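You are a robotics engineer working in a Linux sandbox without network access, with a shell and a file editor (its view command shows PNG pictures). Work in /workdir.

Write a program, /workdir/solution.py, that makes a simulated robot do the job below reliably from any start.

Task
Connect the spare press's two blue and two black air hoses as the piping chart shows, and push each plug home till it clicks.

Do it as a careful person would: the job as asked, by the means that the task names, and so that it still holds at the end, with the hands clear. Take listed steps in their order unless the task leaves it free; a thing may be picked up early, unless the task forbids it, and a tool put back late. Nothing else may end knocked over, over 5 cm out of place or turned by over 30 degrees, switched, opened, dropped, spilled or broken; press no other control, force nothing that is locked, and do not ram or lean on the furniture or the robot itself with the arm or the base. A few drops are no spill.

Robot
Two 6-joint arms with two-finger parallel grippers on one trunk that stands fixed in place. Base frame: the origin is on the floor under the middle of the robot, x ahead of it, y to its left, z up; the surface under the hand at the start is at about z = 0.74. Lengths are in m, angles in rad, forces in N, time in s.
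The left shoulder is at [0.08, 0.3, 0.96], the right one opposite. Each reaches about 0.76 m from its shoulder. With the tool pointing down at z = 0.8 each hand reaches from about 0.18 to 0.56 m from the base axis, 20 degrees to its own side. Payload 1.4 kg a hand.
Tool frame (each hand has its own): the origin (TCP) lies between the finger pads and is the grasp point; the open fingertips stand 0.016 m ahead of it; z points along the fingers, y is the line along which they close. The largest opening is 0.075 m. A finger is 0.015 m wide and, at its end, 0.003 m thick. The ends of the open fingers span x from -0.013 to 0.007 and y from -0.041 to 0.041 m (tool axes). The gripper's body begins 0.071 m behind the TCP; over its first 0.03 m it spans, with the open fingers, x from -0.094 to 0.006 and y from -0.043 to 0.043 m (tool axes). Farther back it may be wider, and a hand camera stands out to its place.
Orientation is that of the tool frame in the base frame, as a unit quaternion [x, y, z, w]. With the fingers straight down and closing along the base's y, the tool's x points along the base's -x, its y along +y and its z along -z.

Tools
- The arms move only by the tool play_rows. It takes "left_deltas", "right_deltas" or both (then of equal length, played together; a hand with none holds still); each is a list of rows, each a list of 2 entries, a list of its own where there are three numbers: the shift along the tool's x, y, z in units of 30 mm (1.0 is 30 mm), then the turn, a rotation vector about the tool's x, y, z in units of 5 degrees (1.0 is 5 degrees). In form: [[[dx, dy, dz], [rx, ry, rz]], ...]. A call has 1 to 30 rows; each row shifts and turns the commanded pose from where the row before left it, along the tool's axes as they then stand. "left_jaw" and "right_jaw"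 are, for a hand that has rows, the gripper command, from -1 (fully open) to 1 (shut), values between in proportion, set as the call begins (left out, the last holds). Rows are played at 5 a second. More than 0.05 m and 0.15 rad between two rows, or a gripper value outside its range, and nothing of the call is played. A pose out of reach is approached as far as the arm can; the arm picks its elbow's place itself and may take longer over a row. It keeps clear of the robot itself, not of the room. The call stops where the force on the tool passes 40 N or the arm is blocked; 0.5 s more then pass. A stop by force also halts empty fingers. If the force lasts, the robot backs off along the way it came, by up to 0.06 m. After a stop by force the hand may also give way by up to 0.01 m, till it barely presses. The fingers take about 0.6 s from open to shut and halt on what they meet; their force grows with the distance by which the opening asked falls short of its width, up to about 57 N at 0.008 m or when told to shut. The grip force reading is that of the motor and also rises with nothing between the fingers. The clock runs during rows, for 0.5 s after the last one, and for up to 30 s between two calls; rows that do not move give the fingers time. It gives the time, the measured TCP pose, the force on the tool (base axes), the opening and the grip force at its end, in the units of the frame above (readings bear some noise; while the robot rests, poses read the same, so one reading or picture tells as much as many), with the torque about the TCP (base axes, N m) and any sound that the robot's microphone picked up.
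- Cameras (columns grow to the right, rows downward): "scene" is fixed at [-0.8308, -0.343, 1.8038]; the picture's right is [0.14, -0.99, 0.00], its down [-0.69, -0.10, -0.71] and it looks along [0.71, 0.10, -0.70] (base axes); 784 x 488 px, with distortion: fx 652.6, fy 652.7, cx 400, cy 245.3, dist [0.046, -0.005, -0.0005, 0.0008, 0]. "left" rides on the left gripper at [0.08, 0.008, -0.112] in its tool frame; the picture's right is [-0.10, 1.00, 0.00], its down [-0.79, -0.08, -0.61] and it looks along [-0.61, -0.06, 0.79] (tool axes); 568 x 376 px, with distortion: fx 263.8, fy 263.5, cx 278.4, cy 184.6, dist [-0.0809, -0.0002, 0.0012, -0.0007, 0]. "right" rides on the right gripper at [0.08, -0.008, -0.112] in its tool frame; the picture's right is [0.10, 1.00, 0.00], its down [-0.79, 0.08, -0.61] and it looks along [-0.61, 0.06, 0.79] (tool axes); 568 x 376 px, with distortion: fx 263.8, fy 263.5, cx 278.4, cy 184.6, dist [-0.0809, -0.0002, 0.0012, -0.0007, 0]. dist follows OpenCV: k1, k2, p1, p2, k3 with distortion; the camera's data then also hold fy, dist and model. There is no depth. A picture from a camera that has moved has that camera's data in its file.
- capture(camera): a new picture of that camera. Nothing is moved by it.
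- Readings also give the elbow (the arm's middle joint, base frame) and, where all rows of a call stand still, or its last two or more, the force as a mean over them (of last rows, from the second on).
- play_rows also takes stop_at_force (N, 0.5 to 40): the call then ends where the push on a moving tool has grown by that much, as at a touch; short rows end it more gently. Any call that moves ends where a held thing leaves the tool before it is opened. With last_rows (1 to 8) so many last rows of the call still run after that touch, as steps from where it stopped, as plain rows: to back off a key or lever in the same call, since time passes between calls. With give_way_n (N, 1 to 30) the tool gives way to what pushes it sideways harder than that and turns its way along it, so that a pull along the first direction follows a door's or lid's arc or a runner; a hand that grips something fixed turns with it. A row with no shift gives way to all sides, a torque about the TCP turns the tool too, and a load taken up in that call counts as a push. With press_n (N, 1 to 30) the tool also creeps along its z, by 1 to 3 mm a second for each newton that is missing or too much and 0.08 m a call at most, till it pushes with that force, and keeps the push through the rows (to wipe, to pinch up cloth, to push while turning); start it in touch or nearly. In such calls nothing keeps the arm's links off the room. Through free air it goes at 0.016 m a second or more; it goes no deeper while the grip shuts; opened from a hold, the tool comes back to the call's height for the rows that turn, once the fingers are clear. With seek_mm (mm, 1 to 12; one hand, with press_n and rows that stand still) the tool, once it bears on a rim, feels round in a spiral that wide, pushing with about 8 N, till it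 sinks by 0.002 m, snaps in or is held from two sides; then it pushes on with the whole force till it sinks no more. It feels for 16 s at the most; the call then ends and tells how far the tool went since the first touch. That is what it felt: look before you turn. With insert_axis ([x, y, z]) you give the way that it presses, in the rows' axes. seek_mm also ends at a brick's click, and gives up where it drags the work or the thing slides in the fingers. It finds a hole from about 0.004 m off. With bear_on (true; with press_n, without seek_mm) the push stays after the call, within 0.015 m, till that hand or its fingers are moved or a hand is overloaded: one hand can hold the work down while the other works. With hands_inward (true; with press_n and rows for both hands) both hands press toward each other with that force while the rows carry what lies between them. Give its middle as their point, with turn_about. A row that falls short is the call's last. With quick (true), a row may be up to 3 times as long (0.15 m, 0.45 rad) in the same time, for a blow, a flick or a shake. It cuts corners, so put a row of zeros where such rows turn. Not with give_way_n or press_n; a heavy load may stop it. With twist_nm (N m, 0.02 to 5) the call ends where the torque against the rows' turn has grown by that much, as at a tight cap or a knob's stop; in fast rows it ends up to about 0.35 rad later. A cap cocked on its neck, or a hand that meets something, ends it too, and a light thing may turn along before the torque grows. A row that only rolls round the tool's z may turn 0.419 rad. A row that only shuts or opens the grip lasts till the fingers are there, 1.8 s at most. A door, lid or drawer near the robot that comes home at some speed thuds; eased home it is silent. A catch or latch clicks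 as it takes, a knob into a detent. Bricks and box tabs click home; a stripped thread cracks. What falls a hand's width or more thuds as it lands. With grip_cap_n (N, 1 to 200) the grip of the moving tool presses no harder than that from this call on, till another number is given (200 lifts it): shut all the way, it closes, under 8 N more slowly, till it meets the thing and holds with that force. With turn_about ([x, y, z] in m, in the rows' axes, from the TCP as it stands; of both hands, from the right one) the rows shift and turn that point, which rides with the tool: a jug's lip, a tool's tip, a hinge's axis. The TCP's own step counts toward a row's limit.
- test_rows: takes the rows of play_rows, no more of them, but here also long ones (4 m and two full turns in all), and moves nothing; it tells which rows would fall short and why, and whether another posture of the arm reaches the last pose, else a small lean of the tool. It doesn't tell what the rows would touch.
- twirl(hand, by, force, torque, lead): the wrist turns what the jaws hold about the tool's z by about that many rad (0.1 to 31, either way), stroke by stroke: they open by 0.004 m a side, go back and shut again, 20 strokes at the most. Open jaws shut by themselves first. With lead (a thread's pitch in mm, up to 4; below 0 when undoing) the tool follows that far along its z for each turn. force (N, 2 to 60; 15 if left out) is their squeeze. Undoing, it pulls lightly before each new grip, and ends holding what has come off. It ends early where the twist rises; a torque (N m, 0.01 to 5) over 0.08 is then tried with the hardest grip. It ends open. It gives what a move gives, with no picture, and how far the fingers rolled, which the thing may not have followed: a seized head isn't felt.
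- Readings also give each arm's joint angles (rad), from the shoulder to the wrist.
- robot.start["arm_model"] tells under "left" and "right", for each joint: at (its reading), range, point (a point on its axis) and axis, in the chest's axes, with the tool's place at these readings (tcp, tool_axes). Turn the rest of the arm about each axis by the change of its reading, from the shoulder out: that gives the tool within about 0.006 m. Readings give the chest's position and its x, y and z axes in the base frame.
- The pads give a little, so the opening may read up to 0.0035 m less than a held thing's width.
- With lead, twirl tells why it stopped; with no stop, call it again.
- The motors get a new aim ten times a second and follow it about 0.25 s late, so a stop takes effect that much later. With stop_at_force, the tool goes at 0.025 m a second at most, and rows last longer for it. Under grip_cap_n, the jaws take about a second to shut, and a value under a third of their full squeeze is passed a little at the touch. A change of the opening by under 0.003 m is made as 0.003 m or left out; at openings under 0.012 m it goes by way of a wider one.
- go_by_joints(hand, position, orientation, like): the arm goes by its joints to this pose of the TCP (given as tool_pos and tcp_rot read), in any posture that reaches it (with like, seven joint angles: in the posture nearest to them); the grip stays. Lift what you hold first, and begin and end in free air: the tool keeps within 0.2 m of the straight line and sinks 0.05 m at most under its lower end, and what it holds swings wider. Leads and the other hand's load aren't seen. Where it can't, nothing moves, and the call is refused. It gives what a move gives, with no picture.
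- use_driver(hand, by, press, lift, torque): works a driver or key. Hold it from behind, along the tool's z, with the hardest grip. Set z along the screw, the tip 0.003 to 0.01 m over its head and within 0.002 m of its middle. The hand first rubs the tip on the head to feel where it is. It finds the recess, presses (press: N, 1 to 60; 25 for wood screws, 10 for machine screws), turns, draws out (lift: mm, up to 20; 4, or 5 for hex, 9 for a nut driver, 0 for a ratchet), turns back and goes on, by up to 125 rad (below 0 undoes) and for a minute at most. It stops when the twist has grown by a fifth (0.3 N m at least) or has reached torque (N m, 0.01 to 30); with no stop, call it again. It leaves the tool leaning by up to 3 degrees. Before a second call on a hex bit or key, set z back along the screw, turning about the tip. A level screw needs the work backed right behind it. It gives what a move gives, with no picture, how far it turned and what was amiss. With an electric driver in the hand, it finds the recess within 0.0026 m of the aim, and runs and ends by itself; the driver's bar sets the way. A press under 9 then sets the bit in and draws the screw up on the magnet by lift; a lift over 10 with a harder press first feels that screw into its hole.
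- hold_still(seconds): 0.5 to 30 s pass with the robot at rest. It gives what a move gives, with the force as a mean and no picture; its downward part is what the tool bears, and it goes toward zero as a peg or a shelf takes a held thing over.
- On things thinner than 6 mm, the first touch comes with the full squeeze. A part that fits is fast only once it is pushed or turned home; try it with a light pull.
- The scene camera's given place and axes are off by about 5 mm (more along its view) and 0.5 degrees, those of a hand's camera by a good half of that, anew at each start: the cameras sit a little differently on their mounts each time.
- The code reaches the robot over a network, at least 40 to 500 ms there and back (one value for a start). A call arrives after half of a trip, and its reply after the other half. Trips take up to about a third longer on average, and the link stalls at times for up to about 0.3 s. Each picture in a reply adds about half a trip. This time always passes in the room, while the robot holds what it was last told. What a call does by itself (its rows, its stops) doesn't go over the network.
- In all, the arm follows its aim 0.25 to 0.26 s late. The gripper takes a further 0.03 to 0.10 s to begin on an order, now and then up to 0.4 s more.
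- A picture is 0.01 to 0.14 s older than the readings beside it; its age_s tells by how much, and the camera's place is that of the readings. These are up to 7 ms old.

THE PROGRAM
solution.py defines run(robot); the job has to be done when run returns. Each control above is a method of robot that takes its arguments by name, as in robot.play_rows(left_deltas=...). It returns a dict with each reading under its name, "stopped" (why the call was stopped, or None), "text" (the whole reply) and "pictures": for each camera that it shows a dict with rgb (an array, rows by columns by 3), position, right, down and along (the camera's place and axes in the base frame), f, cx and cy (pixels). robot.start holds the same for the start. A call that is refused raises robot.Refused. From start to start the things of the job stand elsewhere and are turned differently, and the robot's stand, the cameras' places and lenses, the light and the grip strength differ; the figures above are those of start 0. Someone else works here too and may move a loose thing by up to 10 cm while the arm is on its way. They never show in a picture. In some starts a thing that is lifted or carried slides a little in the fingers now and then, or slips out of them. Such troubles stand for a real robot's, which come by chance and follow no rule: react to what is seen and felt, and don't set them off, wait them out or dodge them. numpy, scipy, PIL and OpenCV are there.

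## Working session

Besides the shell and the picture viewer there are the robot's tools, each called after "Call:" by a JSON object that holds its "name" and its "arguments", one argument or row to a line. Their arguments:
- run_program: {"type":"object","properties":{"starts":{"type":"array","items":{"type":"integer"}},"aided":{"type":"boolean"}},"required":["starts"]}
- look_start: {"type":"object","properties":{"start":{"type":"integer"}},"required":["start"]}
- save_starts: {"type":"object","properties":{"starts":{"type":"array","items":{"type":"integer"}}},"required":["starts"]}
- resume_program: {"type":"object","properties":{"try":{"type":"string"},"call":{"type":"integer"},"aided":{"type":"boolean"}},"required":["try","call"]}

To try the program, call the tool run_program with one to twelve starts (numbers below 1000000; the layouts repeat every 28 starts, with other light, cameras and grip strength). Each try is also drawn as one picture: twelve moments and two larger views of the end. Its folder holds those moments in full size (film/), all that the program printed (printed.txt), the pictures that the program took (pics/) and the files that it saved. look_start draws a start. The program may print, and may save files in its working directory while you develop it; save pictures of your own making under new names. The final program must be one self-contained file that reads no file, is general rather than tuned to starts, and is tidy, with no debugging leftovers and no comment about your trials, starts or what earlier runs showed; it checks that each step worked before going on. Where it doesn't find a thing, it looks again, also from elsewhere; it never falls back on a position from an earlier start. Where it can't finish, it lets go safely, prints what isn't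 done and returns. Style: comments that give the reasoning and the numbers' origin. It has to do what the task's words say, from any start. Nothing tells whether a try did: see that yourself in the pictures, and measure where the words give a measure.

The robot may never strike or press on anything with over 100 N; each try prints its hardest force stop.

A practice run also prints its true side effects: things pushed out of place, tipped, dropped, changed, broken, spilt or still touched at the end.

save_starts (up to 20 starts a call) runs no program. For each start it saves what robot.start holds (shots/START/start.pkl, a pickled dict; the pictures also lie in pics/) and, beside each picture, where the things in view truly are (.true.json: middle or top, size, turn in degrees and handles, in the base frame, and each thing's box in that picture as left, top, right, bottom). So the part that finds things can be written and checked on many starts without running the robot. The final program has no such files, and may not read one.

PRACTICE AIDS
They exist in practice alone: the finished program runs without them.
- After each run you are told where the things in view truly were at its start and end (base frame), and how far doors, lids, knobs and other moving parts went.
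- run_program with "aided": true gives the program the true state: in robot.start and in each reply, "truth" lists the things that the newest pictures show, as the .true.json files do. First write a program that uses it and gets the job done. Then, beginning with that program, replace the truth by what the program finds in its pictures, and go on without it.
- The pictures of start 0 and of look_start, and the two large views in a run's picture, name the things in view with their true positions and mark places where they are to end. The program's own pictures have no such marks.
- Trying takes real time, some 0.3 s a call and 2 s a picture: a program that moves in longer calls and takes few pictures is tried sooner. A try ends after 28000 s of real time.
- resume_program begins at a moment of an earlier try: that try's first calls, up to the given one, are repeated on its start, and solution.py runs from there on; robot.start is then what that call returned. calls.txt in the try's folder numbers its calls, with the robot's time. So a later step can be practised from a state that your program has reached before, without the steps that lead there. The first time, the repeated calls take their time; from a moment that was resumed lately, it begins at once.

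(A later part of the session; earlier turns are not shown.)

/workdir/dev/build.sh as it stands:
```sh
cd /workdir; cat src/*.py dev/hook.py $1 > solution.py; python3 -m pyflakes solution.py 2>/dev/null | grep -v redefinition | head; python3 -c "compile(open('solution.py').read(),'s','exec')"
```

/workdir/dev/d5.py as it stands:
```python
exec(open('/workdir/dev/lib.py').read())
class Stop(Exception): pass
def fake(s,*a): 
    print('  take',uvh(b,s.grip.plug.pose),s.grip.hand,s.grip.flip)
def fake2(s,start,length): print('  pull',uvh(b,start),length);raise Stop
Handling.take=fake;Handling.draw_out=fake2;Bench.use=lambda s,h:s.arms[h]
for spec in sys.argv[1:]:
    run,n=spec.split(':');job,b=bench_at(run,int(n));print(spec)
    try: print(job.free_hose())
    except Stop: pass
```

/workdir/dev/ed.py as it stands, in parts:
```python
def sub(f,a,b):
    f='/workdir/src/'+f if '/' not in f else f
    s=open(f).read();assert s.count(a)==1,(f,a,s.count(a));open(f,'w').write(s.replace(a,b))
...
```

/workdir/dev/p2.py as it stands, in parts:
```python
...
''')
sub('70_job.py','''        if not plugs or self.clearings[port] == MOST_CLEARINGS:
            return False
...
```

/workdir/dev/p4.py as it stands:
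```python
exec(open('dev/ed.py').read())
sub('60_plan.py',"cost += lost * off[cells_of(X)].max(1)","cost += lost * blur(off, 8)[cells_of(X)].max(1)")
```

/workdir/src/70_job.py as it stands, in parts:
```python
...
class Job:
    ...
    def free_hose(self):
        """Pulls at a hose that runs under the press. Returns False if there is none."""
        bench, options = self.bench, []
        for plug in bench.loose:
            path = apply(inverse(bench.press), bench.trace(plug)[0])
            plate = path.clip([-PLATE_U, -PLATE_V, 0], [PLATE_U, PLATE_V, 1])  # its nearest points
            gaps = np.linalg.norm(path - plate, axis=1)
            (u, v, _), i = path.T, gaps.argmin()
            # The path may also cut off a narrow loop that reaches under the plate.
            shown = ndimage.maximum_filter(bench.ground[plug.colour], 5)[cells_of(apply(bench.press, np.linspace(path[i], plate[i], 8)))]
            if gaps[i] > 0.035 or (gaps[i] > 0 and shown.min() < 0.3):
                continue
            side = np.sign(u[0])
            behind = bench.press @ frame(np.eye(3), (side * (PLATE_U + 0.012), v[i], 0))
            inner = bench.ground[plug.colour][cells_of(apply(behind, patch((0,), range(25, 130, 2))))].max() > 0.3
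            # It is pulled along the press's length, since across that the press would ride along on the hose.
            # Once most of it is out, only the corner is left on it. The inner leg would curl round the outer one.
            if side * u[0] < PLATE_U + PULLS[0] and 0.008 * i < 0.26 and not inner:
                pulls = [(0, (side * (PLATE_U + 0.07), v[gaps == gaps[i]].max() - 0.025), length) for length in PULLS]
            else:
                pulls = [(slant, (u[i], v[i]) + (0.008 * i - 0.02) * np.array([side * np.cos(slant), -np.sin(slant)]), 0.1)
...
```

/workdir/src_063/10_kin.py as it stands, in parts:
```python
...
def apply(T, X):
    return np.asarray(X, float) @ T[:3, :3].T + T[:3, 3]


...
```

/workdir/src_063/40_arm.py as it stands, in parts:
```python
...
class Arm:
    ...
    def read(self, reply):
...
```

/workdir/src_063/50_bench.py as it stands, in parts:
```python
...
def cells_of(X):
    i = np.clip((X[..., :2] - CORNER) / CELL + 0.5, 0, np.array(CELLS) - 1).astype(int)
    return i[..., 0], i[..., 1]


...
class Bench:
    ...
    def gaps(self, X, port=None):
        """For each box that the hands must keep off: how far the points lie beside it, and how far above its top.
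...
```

```bash
cd /workdir && cat src/65_hands.py
```

```text
# ---------------------------------------------------------------- handling a plug

HIGH_Z, LOW_Z = 1.03, 0.84  # at the first a hose held at its waist hangs clear of the table, at the second it trails on it
ROCKING = np.array([0, 1, 2, 3, 2, 1, 0, -1, -2, -3, -2, -1, 0]) / 3  # up and down once, in 2.6 s
FIRST_DEPTH = 1.7 * MM  # how deep the tip seems to be when it bears on the port's mouth with 4 N
LOOKS_FARTHER = 2.3 * MM  # than it is: light and blur make a held plug look thin


class Handling:
    """One hand's dealings with one plug."""

    def __init__(self, bench, grip):
        self.bench, self.grip, self.colour = bench, grip, grip.plug.colour
        self.arm = bench.use(grip.hand)
        self.marks = None  # how the held plug showed when it was taken
        self.seen = np.eye(4)  # the press as the last picture had it, relative to the running estimate
        self.blind = False  # whether the platform hides the port

    def sight(self, known, within):
        """Looks for the plug again. Returns it with its frame fitted finely, and whether it showed."""
        shot = self.bench.look(self.arm)
        close = [plug for plug in self.bench.loose if plug.colour == self.colour and plug.pose[:3, 0] @ known.pose[:3, 0] > 0.7
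                 and np.linalg.norm(plug.place - known.place) < within and plug.shot is shot]
        if not close and behind_platform(known.pose, shot.pose):
            return known, True
        plug = min(close, key=lambda plug: np.linalg.norm(plug.place - known.place), default=known)
        pose, found = fit_plug(shot, self.colour, shot.pose, plug.pose, LYING, (4, 3, 2, 1.5) if close else (9, 6, 4, 3, 2, 1.5))
        if found > 0.4:
            plug.pose = pose
        return plug, bool(close) or found > 0.4

    def touch_down(self, goal):
        """Lowers the hand in small steps till it no longer follows. Returns whether it has met something."""
        arm = self.arm
        for height in np.arange(4, -22, -3.5) * MM:
            for down in (0, 2.5, 5):  # friction alone may hold it up against a few newtons
                before = arm.pose[2, 3]
                arm.follow([shifted(goal, height * UP)], 0.012, free=False, down=down)
                if before - arm.pose[2, 3] > (1.2 + 0.3 * bool(down)) * MM or arm.pose[2, 3] < goal[2, 3] + height + 2.5 * MM:
                    break
            else:
                arm.follow([shifted(goal, (height + MM) * UP)], 0.012, free=False)
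                return True
        return False

    def take(self, to_seat=False):
        bench, arm, grip = self.bench, self.arm, self.grip
        plug = grip.plug
        bench.travel(arm, shifted(grip.frame(plug.pose), HOVER * UP), 0.03)
        plug, showed = self.sight(plug, 0.035)
        if not showed:
            raise Setback('the plug is not where it was')
        grip.plug = plug
        opening, aside = plug.faces[0] - plug.faces[1], np.mean(plug.faces)
        goal = grip.frame(plug.pose, aside)
        if bench.clearance(arm.hand, goal[None], opening)[0] < MM:
            raise Setback('there is no room for the hand')
        arm.follow([shifted(goal, 0.045 * UP), shifted(goal, 0.024 * UP)], 0.015, opening)
        plug, _ = self.sight(plug, 0.015)
        for attempt in range(4):
            if attempt:
                arm.follow([shifted(arm.pose, 0.016 * UP)], 0.012)
            goal = grip.frame(plug.pose, aside)
            arm.settle(shifted(goal, 0.016 * UP), 1.2 * MM)
            arm.follow([shifted(goal, 0.008 * UP)], 0.012, free=False)
            if not self.touch_down(goal):
                raise Setback('the fingers find no table')
            if bench.room(arm.pose[:3, 3] - 0.01 * UP) > 0.012:
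                bench.touched_table(arm, grip.plug.crowding < 0.25)
            plug, _ = self.sight(plug, 0.015)
            if to_seat:  # an arched hose lifts the plug's tail, and the hand has no room to make up for that at the port
                for grip.tilt in np.clip(np.arcsin(plug.pose[2, 0]), -12 * DEG - grip.pitch, 0) * np.array([1, 0.5, 0]):
                    if bench.clearance(arm.hand, grip.frame(plug.pose, aside)[None], opening)[0] > 2 * MM:
                        break
            miss = untwist(inverse(arm.pose) @ grip.frame(plug.pose, aside))
            if abs(miss[3]) < 2.5 * MM and abs(miss[4]) < 4 * MM and abs(miss[2]) < 10 * DEG and abs(miss[1]) < 6 * DEG:
                break
        bench.forget_hose(self.colour, bench.trace(plug)[0])
        # The plug lies on what the fingertips rest on, which may be other hoses.
        ray = unit(plug.place - (arm.pose @ arm.mount)[:3, 3])
        guess = inverse(arm.pose) @ shifted(plug.pose, ray / ray[2] * (lowest_tip(arm.pose, arm.opening) - TABLE))
        arm.grip(SHUT)
        # The pads centre the plug and turn it along themselves.
        along = unit(guess[:3, 0] * [1, 0, 1])
        across = np.array([0, np.sign(guess[1, 1]), 0])
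        arm.held = frame(np.c_[along, across, np.cross(along, across)], guess[:3, 3] * [1, 0, 1])
        if not self.holds:
            raise Setback('the fingers hold no plug, or more than one')
        arm.follow([shifted(arm.pose, z * UP) for z in (0.015, 0.04)], 0.012)
        if behind_platform(arm.pose @ arm.held, arm.pose @ arm.mount):
            arm.follow([shifted(arm.pose, 0.04 * UP)], 0.012)
        shot = arm.look()  # out of the hand's deep shadow
        arm.held, found = fit_plug(shot, self.colour, arm.mount, arm.held, PINCHED)
        if found < 0.35:
            raise Setback('the plug does not show in the fingers')
        # Among other hoses it may have lain higher or lower than the fingertips told. Its size in the picture
        # tells its distance only roughly, but shows a gross error.
        by_size = fit_plug(shot, self.colour, arm.mount, arm.held, UNSURE)[0]
        farther = self.ray @ (by_size - arm.held)[:3, 3] - LOOKS_FARTHER
        if abs(farther) > (3.5 if grip.plug.crowding > 0.6 else 7) * MM:
            arm.held = shifted(arm.held, farther * self.ray)
        self.note_hold(shot)

    def pinch(self):
        """Takes the hose itself."""
        bench, arm, grip = self.bench, self.arm, self.grip
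        pose, offsets = grip.plug.pose, np.arange(-16, 17)
        bench.travel(arm, shifted(grip.frame(pose), HOVER * UP), 0.026)
        for height in (0.03, 0.012):
            shot = arm.look()
            across = apply(pose, patch(range(-20, 1, 4), offsets) - 3 * MM * UP)
            shown = sample(shot.maps[self.colour], shot.project(across)).reshape(-1, len(offsets)).mean(0)
            shown = ndimage.uniform_filter1d(shown, 5)
            if shown.max() < 0.25:
                raise Setback('the hose is not where it was')
            pose = pose @ frame(np.eye(3), (0, offsets[np.argmax(shown - 0.02 * np.abs(offsets))] * MM, 0))
            arm.settle(shifted(grip.frame(pose), height * UP), 2 * MM)
        self.touch_down(grip.frame(pose))
        arm.grip(SHUT)
        arm.held = usual_hold(grip.flip, grip.pitch)
        if not self.holds:
            raise Setback('the fingers hold no hose, or more than one')

    @property
    def holds(self):
        """Whether the fingers stand as far apart as one plug or one hose is thick, less what the pads give."""
        return 0.002 < self.arm.opening < 0.0085 if self.grip.plug.back else 0.0095 < self.arm.opening < 0.016

    @property
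    def ray(self):
        """From the camera toward the held plug, in tool axes."""
        return unit((self.arm.held - self.arm.mount)[:3, 3])

    @property
    def tip(self):
        return apply(self.arm.held, (TIP, 0, 0))

    @property
    def covers_nose(self):
        """Whether the fingers would meet the fitting, which reaches 3.7 mm above the axis where they lie."""
        edge = apply(inverse(self.arm.held), FINGER[:4, [2, 1, 0]] * [1, 0, 1])
        return np.interp(3.7 * MM, edge[:, 2], edge[:, 0]) > TIP - HOME - 0.5 * MM

    def note_hold(self, shot):
        self.marks = landmarks(shot, self.colour, inverse(self.arm.held) @ self.arm.mount)

    def check_hold(self, shot):
        """Allows for it if the plug has slid in the fingers.

        What lies behind it may mimic one of its edges, so the collar and both flanks have to agree.
        """
        arm = self.arm
        if not self.holds:
            raise Setback('the plug has slipped out')
        if not behind_platform(arm.pose @ arm.held, arm.pose @ arm.mount):
            ahead, *wider = landmarks(shot, self.colour, inverse(arm.held) @ arm.mount) - self.marks
            if abs(ahead) > 1.2 and (-np.sign(ahead) * np.array(wider) > 0.4).all():
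                along = unit(np.cross(np.cross(self.ray, arm.held[:3, 0]), self.ray))
                arm.held = shifted(arm.held, along * ahead / shot.focal[1] * np.linalg.norm((arm.held - arm.mount)[:3, 3]))

    def release(self):
        arm = self.arm
        arm.relax()
        arm.grip(max(arm.opening, 0.012) + 0.011)
        arm.held = None
        arm.follow([shifted(arm.pose, z * UP) for z in (0.01, 0.025, 0.05)], 0.015, free=False)

    def lay(self, spot, high=True):
        """Lays the hose down with what is held at that frame, drawing it in so that the rest trails behind."""
        bench, arm = self.bench, self.arm
        goal, side, (runs, _) = self.grip.frame(spot), self.grip.plug.side, run_in(bench, self.grip, spot)
        runs = runs if high else runs[2:]  # lifted, a trailing hose may catch on the platform
        bench.travel(arm, runs[0], None, HIGH_Z if high else LOW_Z, 0.03 if high and not side else 0.11, 0.03)
        if not self.holds:
            raise Setback('the plug has slipped out')
        arm.follow([*runs[1:], shifted(goal, 0.01 * UP)], 0.015)
        self.touch_down(goal)
        self.release()

    def drag(self, spot):
        """Draws a pinched hose, whose other end is seated, to that frame on a low and straight way, or till it is taut."""
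        arm = self.arm
        for pose in drag_way(arm.pose, self.grip.frame(spot)):
            arm.follow([pose], 0.012, free=False)
            if np.linalg.norm((pose - arm.pose)[:3, 3]) > 0.025:  # about 4 N
                break
        arm.relax()
        self.touch_down(shifted(arm.pose, (self.grip.frame(spot) - arm.pose)[2, 3] * UP))
        self.release()

    def draw_out(self, start, length):
        """Takes the plug to that frame, pulls it that far straight on with as much force as it takes, and lets go."""
        arm, way, force = self.arm, start[:3, 0], 4
        line = shifted(self.grip.frame(start), 0.025 * UP)
        arm.follow([between(arm.pose, line, share) for share in (0.3, 0.6, 1)], 0.015, free=False)
        last = 0
        for _ in range(40):
            stopped = arm.push(line, self.tip, force * way)
            now = way @ (apply(arm.pose, self.tip) - apply(line, self.tip))
            if now > length or force > 23 or stopped or not self.holds:
                break
            force, last = max(force + 2 - 0.2 * (now - last) / MM, 4), now
        arm.relax()
        if now > PULLS[0]:  # when the hose comes free, the hand runs on toward the table's edge
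            now = PULLS[0] - 0.02
            arm.follow([shifted(line, now * way)], 0.015, free=False)
        self.touch_down(shifted(line, now * way - 0.025 * UP))
        self.release()

    def depth(self, port, free=True, search=False):
        """The held plug's tip relative to the port's mouth, and the press's frame.

        That is the one of a new picture, or, where the platform hides too much, of the last that showed it.
        """
        bench, arm = self.bench, self.arm
        self.blind = behind_platform(bench.press @ port_frame(port, 0), arm.pose @ arm.mount)
        if search or not self.blind:
            shot = bench.look(arm, search)
            if free:  # at the port, its ring spoils the plug's outline
                self.check_hold(shot)
            if shot.view is not None:
                self.seen = inverse(bench.press) @ arm.pose @ arm.mount @ inverse(shot.view)
            elif search or not free or behind_platform(bench.press @ port_frame('4' if PORT_U[port] > 0 else '1', 0), shot.pose):
                self.blind = True
            else:
                raise Setback('the press is not where it was')
        press = bench.press @ self.seen
        return apply(inverse(press) @ arm.pose, self.tip) - mouth(port), press

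    def line_at(self, port, press):
        """The tool's frame with the tip in the port's mouth, and the way in."""
        return press @ port_frame(port, 0) @ inverse(self.arm.held), press[:3, 1]

    def line_up(self, port, offset):
        """Brings the tip before the port by sight. Returns the tool's frame for the first touch, and the way in."""
        arm = self.arm
        for depth, within in ((-0.005, 1.5 * MM), (-0.004, 0.7 * MM), (-0.003, 0.7 * MM), (-0.003, 1 * MM)):
            tip, press = self.depth(port, depth == -0.005)
            line, way = self.line_at(port, shifted(press, press[:3, :3] @ offset))
            if np.hypot(*(tip - offset)[::2]) < within and tip[1] > -0.0065 and depth > -0.005:
                break
            if self.covers_nose or self.bench.clearance(arm.hand, line[None], 0.014, port)[0] < -5 * MM:
                raise Setback('the plug sits badly in the fingers')
            arm.settle(shifted(line, depth * way), 0.5 * MM, self.tip, 3)
        return line, way

    def feed(self, line, way):
        """Moves along the line till the plug meets something. Returns how far its tip then is beside the line.

        A push through free air would swing the tip upward.
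        """
        arm = self.arm
        for depth in np.arange(-1, 14, 2) * MM:
            goal = shifted(line, depth * way)
            arm.follow([goal], 0.012, free=False)
            miss = apply(goal, self.tip) - apply(arm.pose, self.tip)
            if way @ miss > 2.8 * MM or np.linalg.norm(np.cross(way, miss)) > 3 * MM:
                break
        return np.linalg.norm(np.cross(way, miss))

    def rocking(self, port, angle):
        """Nods up and down by that angle, as far as the hand has room."""
        arm, nods = self.arm, ROCKING * angle
        room = self.bench.clearance(arm.hand, nodded(arm.pose, self.tip, self.bench.press[:3, 1], nods), 0.014, port)
        return nods[room > min(room[0], 0) - 2 * MM]

    def press_home(self, port, snaps, height):
        """Pushes ever harder till the plug snaps in. height is that of its tip while it is straight in the bore.

        A straight plug takes 16 to 18 N, and one cocked by 4 degrees more than the press stands at its ends.
        Its tilt is not known that well, so it is rocked up and down through the straight.
        """
        arm, force, lift, slides = self.arm, 15.0, -0.8, 0
        tip, press = self.depth(port, False)
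        for angle in np.array([4.5, 4.5, 6, 7.5, 9, 9]) * DEG:
            if slides == 2 or abs(tip[0]) > 7 * MM or abs(tip[2]) > 10 * MM:
                return
            # A hand that sinks or rides up cocks the plug in the fingers, so that is countered.
            lift = np.clip(lift - 0.6 * (tip[2] - height) / MM, -4, 3)
            (line, way), start = self.line_at(port, shifted(press, height * UP)), apply(arm.pose, self.tip)
            arm.push(line, self.tip, force * way + lift * UP, self.rocking(port, angle))
            slid = way @ (apply(arm.pose, self.tip) - start) - (arm.snaps > snaps) * HOME / 2
            if slid > 5 * MM:
                self.bench.press_slid(PORT_U[port], slid)
            if arm.snaps > snaps:
                return
            before, (tip, press) = apply(press, mouth(port)), self.depth(port, False)
            moved = way @ (apply(press, mouth(port)) - before) > 4 * MM
            force, slides = force + 1.15 * (not moved), slides + moved

    def before_port(self, port, press, height):
        """The tool's frame with the tip that high above the port and 12 mm before it, or as far as there is room.

        Within 18 mm of the robot's body the arm stays short of its goal. Nose down, the hand leans less far back.
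        """
        arm = self.arm
        gaps, nods = (a.ravel() for a in np.meshgrid(np.arange(12 * MM, 4.5 * MM - height / 2, -MM), np.array([0, 3, 6]) * DEG))
        tips = frame(spin(2, np.pi / 2) @ spin(1, nods), mouth(port) + np.outer(gaps, (0, -1, 0)) + height * UP)
        poses = press @ tips @ frame(np.eye(3), (-TIP, 0, 0)) @ inverse(arm.held)
        got = gaps + np.nan_to_num(body_room(arm.hand, arm.angles(poses), 0.014) - 0.018).clip(max=0)
        room = self.bench.clearance(arm.hand, poses, 0.014, port).clip(max=0.009)
        return poses[np.argmax(3 * room + got.clip(max=0.005) + 0.1 * gaps - 0.025 * nods)]

    def duck(self, anchor):
        """Carries the plug low over the anchor's and dips it beside the cylinder, so that its hose slips under the platform.

        Carried higher all the way, the hose rides up the platform's side and may stay leaning on it.
        Returns whether there was need and room for that.
        """
        bench, arm, side = self.bench, self.arm, np.sign(PORT_U[anchor])
        if bench.room(apply(bench.press, (side * 0.08, -0.18, 0.09))) > 0.05:
            return False
        v, z = (a.ravel() for a in np.meshgrid(np.arange(-0.1, -0.06, 0.005), np.arange(0.025, 0.06, 0.005)))
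        poses = bench.press @ frame(spin(2, np.pi / 2), np.c_[np.full(len(v), side * 0.097), v, z]) @ inverse(arm.held)
        cost = 0.1 * tightness(bench.clearance(arm.hand, poses, 0.014) - 3 * MM) + z
        if np.isfinite(cost.min()):
            bench.travel(arm, poses[cost.argmin()], None, LOW_Z - 0.02, 0.11, 0.025)
        return np.isfinite(cost.min())

    def approach(self, port, ducked):
        """Brings the plug down in front of the port, looking on the way.

        It keeps low if its hose has ducked under the platform, which would else turn it in the fingers.
        """
        bench, arm = self.bench, self.arm
        for top in (0.025 if ducked else 0.05, 0.05, 0.05):
            bench.travel(arm, self.before_port(port, bench.press, top), None, LOW_Z - 0.05 + top, 0.11, 0.025)
            _, press = self.depth(port, search=True)
            if arm.shot.view is not None and np.linalg.norm((self.before_port(port, press, top) - arm.pose)[:3, 3]) < 0.025:
                break
        else:
            raise Setback('the port is not where it was')
        arm.follow([self.before_port(port, press, z) for z in np.linspace((top + 0.025) / 2, 0.025, 2)], 0.012)
        _, press = self.depth(port)
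        arm.follow([self.before_port(port, press, z) for z in (0.012, 0)], 0.012)

    def try_bore(self, port, line, way, wary):
        """Pushes gently, then harder. Returns where the tip is at the first push, and whether it is in the bore."""
        arm = self.arm
        arm.push(line, self.tip, 4 * way)
        first = self.depth(port, False)[0] - [0, 2.5 * MM * self.blind, 0]  # the joints' readings add what the arm bends
        # A tip that stops early is farther from the camera than it seemed, so it is too low, and would be cocked.
        if wary and first[1] < FIRST_DEPTH - (3 if self.blind else 1.2) * MM:
            return first, False
        arm.push(line, self.tip, 11 * way, self.rocking(port, 2.5 * DEG))
        # In the bore it gains 1.6 to 4 mm between these pushes, on the rim 0.6 mm at most.
        return first, self.depth(port, False)[0][1] - first[1] > (1.3 + 4.2 * self.blind) * MM

    def seat(self, port, anchor=None):
        bench, arm = self.bench, self.arm
        self.approach(port, anchor is not None and self.duck(anchor))
        snaps = arm.snaps
        for attempt, offset in enumerate(np.array([(0, 0, 0)] * 3 + [(0, 0, 2.5), (0, 0, -2.5), (2, 0, 0), (-2, 0, 0)]) * MM):
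            line, way = self.line_up(port, offset)
            first, entered = None, False
            try:
                if self.feed(line, way) < 3 * MM:
                    first, entered = self.try_bore(port, line, way, attempt < 2)
                if entered:
                    self.press_home(port, snaps, np.clip(first[2], -1.5 * MM, 1.5 * MM))
            except Setback as why:
                print(why)
                entered = True
            if arm.snaps > snaps:
                bench.plugged.add(port)
                self.release()
                return
            arm.relax()
            for _ in range(1 + entered):
                arm.follow([shifted(arm.pose, -0.007 * way)], 0.012, free=False)
            if entered:
                break  # the plug has turned in the fingers, so it is gripped anew
            if first is not None:  # where it met the port tells how far from the camera the tip really is
                ray = unit(self.tip - arm.mount[:3, 3])
                arm.held = shifted(arm.held, ray * np.clip((FIRST_DEPTH - first[1]) / (way @ arm.pose[:3, :3] @ ray), -0.01, 0.01))
                if not behind_platform(arm.pose @ arm.held, arm.pose @ arm.mount):
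                    self.note_hold(arm.look())
        raise Setback(f'the plug does not go into port {port}')

    def give_up(self, anchor):
        """After a setback: lays down a plug that is still held, where it can be taken again, and lifts the hand."""
        bench, arm, grip = self.bench, self.arm, self.grip
        arm.relax()
        if arm.held is not None and self.holds and arm.pose[2, 3] > TABLE + 0.03:
            spots = Spots(bench, anchor)
            cost = spots.cost + spots.reach(grip.hand, grip.flip, grip.pitch, 15 * DEG)
            cost = cost + 6 * np.linalg.norm(spots.frames[:, :3, 3] - grip.plug.place, axis=1)
            cost = cost + np.abs(wrap(heading_of(spots.frames[:, :3, 0]) - heading_of(grip.plug.pose[:3, 0])))
            for spot in spots.frames[np.argsort(cost)[[0, 10, 40]]]:
                try:
                    return self.lay(spot, False)
                except Setback:
                    if not self.holds:
                        break
        if arm.held is not None or arm.pose[2, 3] < TRAVEL_Z:
            self.release()
```

```bash
cd /workdir && cat src/40_arm.py && python3 dev/d5.py 063_start111:39 063_start97:37 063_start130:203 && python3 dev/maps.py 063_start111:39 063_start97:37 063_start130:203,40
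```

```text
# ---------------------------------------------------------------- moving an arm
# Measured by pushing: each joint is a spring between its aim and its angle (N m / rad), and
# friction leaves it short of the aim by about DEAD_BAND (rad).

STIFFNESS = np.array([80, 80, 80, 10, 10, 10.0])
DEAD_BAND = np.array([5, 14, 12, 12, 12, 12]) * 1e-3
WIDEST, SHUT = 0.075, 0.0
SHORT = 'the arm fell short'


def droop(q):
    """What shoulder and elbow bend, unread, under the hand: 0.05 rad per metre of lever, fitted to pictures."""
    fore = np.hypot(*FOREARM) * np.sin(q[..., 1] + q[..., 2] - np.arctan2(FOREARM[1], FOREARM[0]))
    return 0.05 * (fore[..., None] * [0, 1, 1, 0, 0, 0] + UPPER_ARM * np.sin(q[..., 1:2]) * [0, 1, 0, 0, 0, 0])


def nodded(pose, point, way, angles):
    """The frame, tipped by each angle about one of its points, so that the way ahead dips or rises."""
    pivot = frame(spin(2, heading_of(way)), apply(pose, point))
    return pivot @ frame(spin(1, np.array(angles, float)), np.zeros(3)) @ inverse(pivot) @ pose


class Setback(Exception):
    """A step did not work out; the job goes on from a fresh look."""


class Arm:
    """One arm. Frames given to it are true ones: it allows for what its joint readings are off by."""

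    def __init__(self, robot, hand):
        self.robot, self.hand = robot, hand
        # What each joint is off by, the tool's place in the first posture, and how far the arm's foot leans back.
        self.error = np.array([0, -0.015, -0.005, 0, 0, 0, 0, 0, 0, 0.016])  # as pictures show on average
        self.lag = np.array([-DEAD_BAND, DEAD_BAND])  # aim less angle, after turning either way
        self.aim, self.aim_known = None, False  # the commanded frame, and whether that is beyond doubt
        self.snaps, self.pops, self.shot = 0, 0, None  # plugs were heard to snap in and to pop out
        self.held = None  # the frame of what the fingers hold, in tool axes
        self.read(robot.start)
        self.first = self.q
        self.given_mount = inverse(tool_frame(hand, self.q)) @ camera_frame(robot.start['pictures'][hand])
        self.mount = self.given_mount

    def read(self, reply):
        q, s = reply[f'{self.hand}_joint angles'], SIDE[self.hand]
        q = np.array([-s * q[0], q[1], q[3], q[4], s * (q[5] - np.pi / 2), s * q[6]])
        # The tool's place is given more finely than the angles.
        rest = reply[f'{self.hand}_tool_pos'] - tool_frame(self.hand, q)[:3, 3]
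        self.q = q + np.linalg.pinv(jacobian(self.hand, q), rcond=0.05) @ rest
        self.opening = reply[f'{self.hand}_width']
        self.force = np.array(reply[f'{self.hand}_force'])
        heard = ' '.join(line for line in reply['text'].split('\n') if line.startswith('heard'))
        self.snaps += 'snap' in heard or 'click' in heard
        self.pops += 'pop' in heard

    def footing(self, error):
        """The frame in which the arm stands: whatever is off, the readings are true to millimetres where the hand starts."""
        R, bent = spin(1, -error[9]), tool_frame(self.hand, self.first + droop(self.first) + error[:6])
        return frame(R, tool_frame(self.hand, self.first)[:3, 3] + error[6:9] - R @ bent[:3, 3])

    def pose_with(self, error):
        return self.footing(error) @ tool_frame(self.hand, self.q + droop(self.q) + error[:6])

    @property
    def pose(self):
        return self.pose_with(self.error)

    def angles(self, poses):
        """What the joints read at these true frames; NaN where out of reach."""
        q = joints_for(self.hand, inverse(self.footing(self.error)) @ np.asarray(poses))
        return q - droop(q) - self.error[:6]

    def within_reach(self, poses):
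        """The frames, each drawn toward the shoulder as far as it takes to reach it with a bent elbow."""
        for _ in range(30):
            far = ~(self.angles(poses)[..., 2] > 0.7)
            poses = shifted(poses, 0.01 * far[..., None] * level(heading_of(arm_base(self.hand) - poses[..., :3, 3])))
        return poses

    def look(self):
        picture = self.robot.capture(camera=self.hand)['pictures'][self.hand]
        shot = Shot(picture, self.pose @ self.mount, self.opening)
        shot.mask_hand(self.mount)
        shot.maps, self.shot = materials(shot), shot
        return shot

    def take_hold(self):
        """Makes the commanded frame known again, by commanding the present one."""
        here = tool_frame(self.hand, self.q)
        try:
            self.read(self.robot.go_by_joints(hand=self.hand, position=here[:3, 3].tolist(),
                                              orientation=Rotation.from_matrix(here[:3, :3]).as_quat().tolist()))
            self.aim, self.aim_known = here, True
        except self.robot.Refused:  # it is tried again before the next move
            self.aim = here if self.aim is None else self.aim

    def play(self, aims, step, opening=None, pause=0):
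        """Commands the joint angles in turn, step metres a row. Returns why it was stopped, or None."""
        goals = [tool_frame(self.hand, q) for q in aims]
        jaw = {} if opening is None else {f'{self.hand}_jaw': float(1 - 2 * opening / WIDEST)}
        while True:
            if not self.aim_known:
                self.take_hold()
            frames = [self.aim]
            for goal in goals:
                whole = untwist(inverse(frames[-1]) @ goal)
                count = int(max(np.linalg.norm(whole[3:]) / step, np.linalg.norm(whole[:3]) / min(5 * step, 0.14))) + 1
                frames += list(frames[-1] @ twist(whole * np.arange(1, count + 1)[:, None] / count))
            frames, goals = frames[:31] + frames[-1:] * pause, frames[31:]
            rows = [untwist(inverse(before) @ after) for before, after in zip(frames, frames[1:])]
            rows = [[(row[3:] / 0.03).tolist(), (row[:3] / (5 * DEG)).tolist()] for row in rows]
            try:
                reply = self.robot.play_rows(**{f'{self.hand}_deltas': rows}, **jaw)
            except self.robot.Refused as why:
                raise Setback(str(why)) from why
            self.read(reply)
            self.aim, stopped = frames[-1], reply['stopped'] or (SHORT if 'short by' in reply['text'] else None)
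            if stopped:
                self.aim, self.aim_known = None, False
            if reply['stopped'] or not goals:
                return stopped

    def grip(self, opening):
        self.play([], 0, opening, pause=5)

    def joints(self, poses):
        q = self.angles(poses)
        if np.isnan(q).any():
            raise Setback('a pose is out of reach')
        return np.clip(q, JOINT_LOW - [0, 0, 0.1, 0, 0, 0] + 0.035, JOINT_HIGH - 0.035)

    def lead(self, turn):
        """What to add to the aims, so that joints turning so get there. Idle ones are held mid-band."""
        return self.lag.mean(0) + np.clip(turn / 0.0015, -1, 1) * (self.lag[1] - self.lag[0]) / 2

    def give(self, force, point=(0, 0, 0)):
        """How far the joints' springs give under that force (a vector, N) at a point of the tool."""
        return force @ jacobian(self.hand, self.q, point) / STIFFNESS

    def follow(self, poses, step=0.02, opening=None, free=True, down=0.0):
        """Moves through the frames, bearing down with that force. With free, nothing is touched, and the lag is learnt."""
        goals = self.joints(poses)
        turns = np.diff(np.vstack([self.q, goals]), axis=0)
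        aims = goals + self.lead(turns) + self.give(-down * UP)
        stopped = self.play(aims, step, opening)
        if stopped == SHORT:  # maybe only on the way
            stopped = self.play(aims[-1:], step)
            if stopped in (None, SHORT) and np.linalg.norm(self.pose[:3, 3] - poses[-1][:3, 3]) < (0.012 if free else 0.03):
                return
        if stopped:
            raise Setback(stopped)
        if free and (np.abs(aims[-1] - self.q) > 4.5 * DEAD_BAND).any():  # more than friction accounts for
            self.aim_known = False
            return
        for j in np.flatnonzero((np.abs(turns[-1]) > 0.0015) & free):
            way = int(turns[-1, j] > 0)
            seen = np.clip(aims[-1, j] - self.q[j], -3.5 * DEAD_BAND[j], 3.5 * DEAD_BAND[j])
            self.lag[way, j] += 0.7 * (seen - self.lag[way, j])
            band = np.clip(self.lag[1, j] - self.lag[0, j], DEAD_BAND[j], 4.5 * DEAD_BAND[j])
            self.lag[1 - way, j] = self.lag[way, j] + (-band if way else band)

    def settle(self, goal, within=MM, point=(0, 0, 0), tries=4):
        """Closes in on the frame till the given point of the tool is there."""
        for _ in range(tries):
            miss = untwist(inverse(self.pose) @ goal)[:3]
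            if np.linalg.norm(apply(self.pose, point) - apply(goal, point)) < within and np.abs(miss).max() < 0.02:
                return
            self.follow([goal], 0.012)

    def push(self, line, point, force, nods=(0,)):
        """Pushes with that force (a vector, N) at a point of the tool, keeping the attitude of the frame line.

        The aim is the frame on the line that the tool has got to, plus what the springs give under
        the force. Pressing by the robot's own control would fold the soft wrist instead. While it
        pushes, the tool tips up or down about the point by each of the nods in turn.
        """
        way = unit(force * [1, 1, 0])
        goal = shifted(line, way * (way @ (apply(self.pose, point) - apply(line, point)) + 2 * MM))
        goals = nodded(goal, point, way, nods)
        q, give = self.joints(goals[~np.isnan(self.angles(goals)).any(1) | (np.array(nods) == 0)]), self.give(force, point)
        aims = list(q + give)
        # A call that ends 0.1 m short of its aim counts as blocked and drops the push, so it ends with less.
        beyond = np.linalg.norm((tool_frame(self.hand, aims[-1]) - tool_frame(self.hand, self.q))[:3, 3])
        if beyond > 0.08:
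            aims += aims[-1:] * 3 + [q[-1] + give * 0.08 / beyond]
        return self.play(aims, 0.016)

    def relax(self):
        """Takes the push off, without moving."""
        self.play([self.q + self.lag.mean(0)], 0.025)
063_start111:39
  take (304,-106,-171) right 1
  pull (340,-106,-140) 0.1
063_start97:37
  take (324,-28,-145) left 0
  pull (312,-161,-155) 0.1
063_start130:203
  take (282,-115,-128) right 0
  pull (280,-96,-90) 0.25
```

View /tmp/a.png

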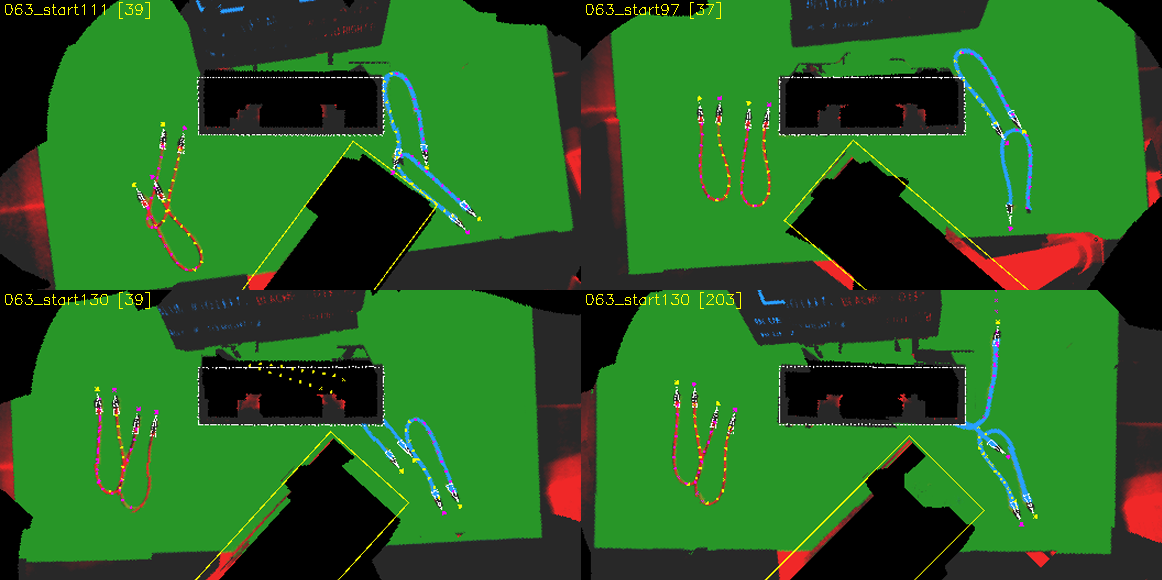

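```bash
cd /workdir && cat > /tmp/e.py <<'EOF'
exec(open('dev/ed.py').read())
sub('70_job.py', """            # The path may also cut off a narrow loop that reaches under the plate.
            shown = ndimage.maximum_filter(bench.ground[plug.colour], 5)[cells_of(apply(bench.press, np.linspace(path[i], plate[i], 8)))]
            if gaps[i] > 0.035 or (gaps[i] > 0 and shown.min() < 0.3):
                continue
""", """            # A hose that shows on the plate lies on top. The path may also cut off a narrow loop that reaches under it.
            shown = ndimage.maximum_filter(bench.ground[plug.colour], 3) > 0.25
            under = not shown[cells_of(apply(bench.press, path[gaps == 0]))].all()
            looped = 0.008 < gaps[i] < 0.035 and shown[cells_of(apply(bench.press, np.linspace(path[i], plate[i], 8)[:-1]))].all()
            if not under and not looped:
                continue
""")
EOF
python3 /tmp/e.py; ls runs | awk -F_start '{l=$2%28; if (l==18||l==20||l==24||l==4||l==27||l==13) print $0, l}' | tail -32 | tr '\n' ';'; echo; python3 dev/d5.py 063_start111:39 063_start97:37 063_start130:203 063_start130:39 063_start104:39 063_start108:39 063_start132:39
```

```text
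041_start24 24;042_start24 24;043_start24 24;044_start4 4;045_start20 20;046_start18 18;046_start20 20;047_start18 18;047_start20 20;047_start24 24;047_start4 4;048_start18 18;048_start24 24;049_start18 18;049_start52 24;050_start74 18;057_start27 27;058_start69 13;058_start74 18;059_start74 18;060_start74 18;061_start102 18;061_start76 20;061_start80 24;061_start83 27;061_start88 4;063_start104 20;063_start108 24;063_start111 27;063_start130 18;063_start132 20;063_start97 13;
063_start111:39
False
063_start97:37
False
063_start130:203
  take (282,-115,-128) right 0
  pull (280,-96,-90) 0.25
063_start130:39
  take (259,-118,-141) right 0
  pull (280,39,-90) 0.22
063_start104:39
  take (280,-165,-167) right 0
  pull (280,40,-90) 0.19
063_start108:39
  take (276,-232,-165) right 1
  pull (280,-74,-90) 0.22
063_start132:39
  take (281,-163,-163) right 0
  pull (280,19,-90) 0.22
```

```bash
cd /workdir && sh dev/build.sh && cp -r src src_064
```

```text
(no output)
```

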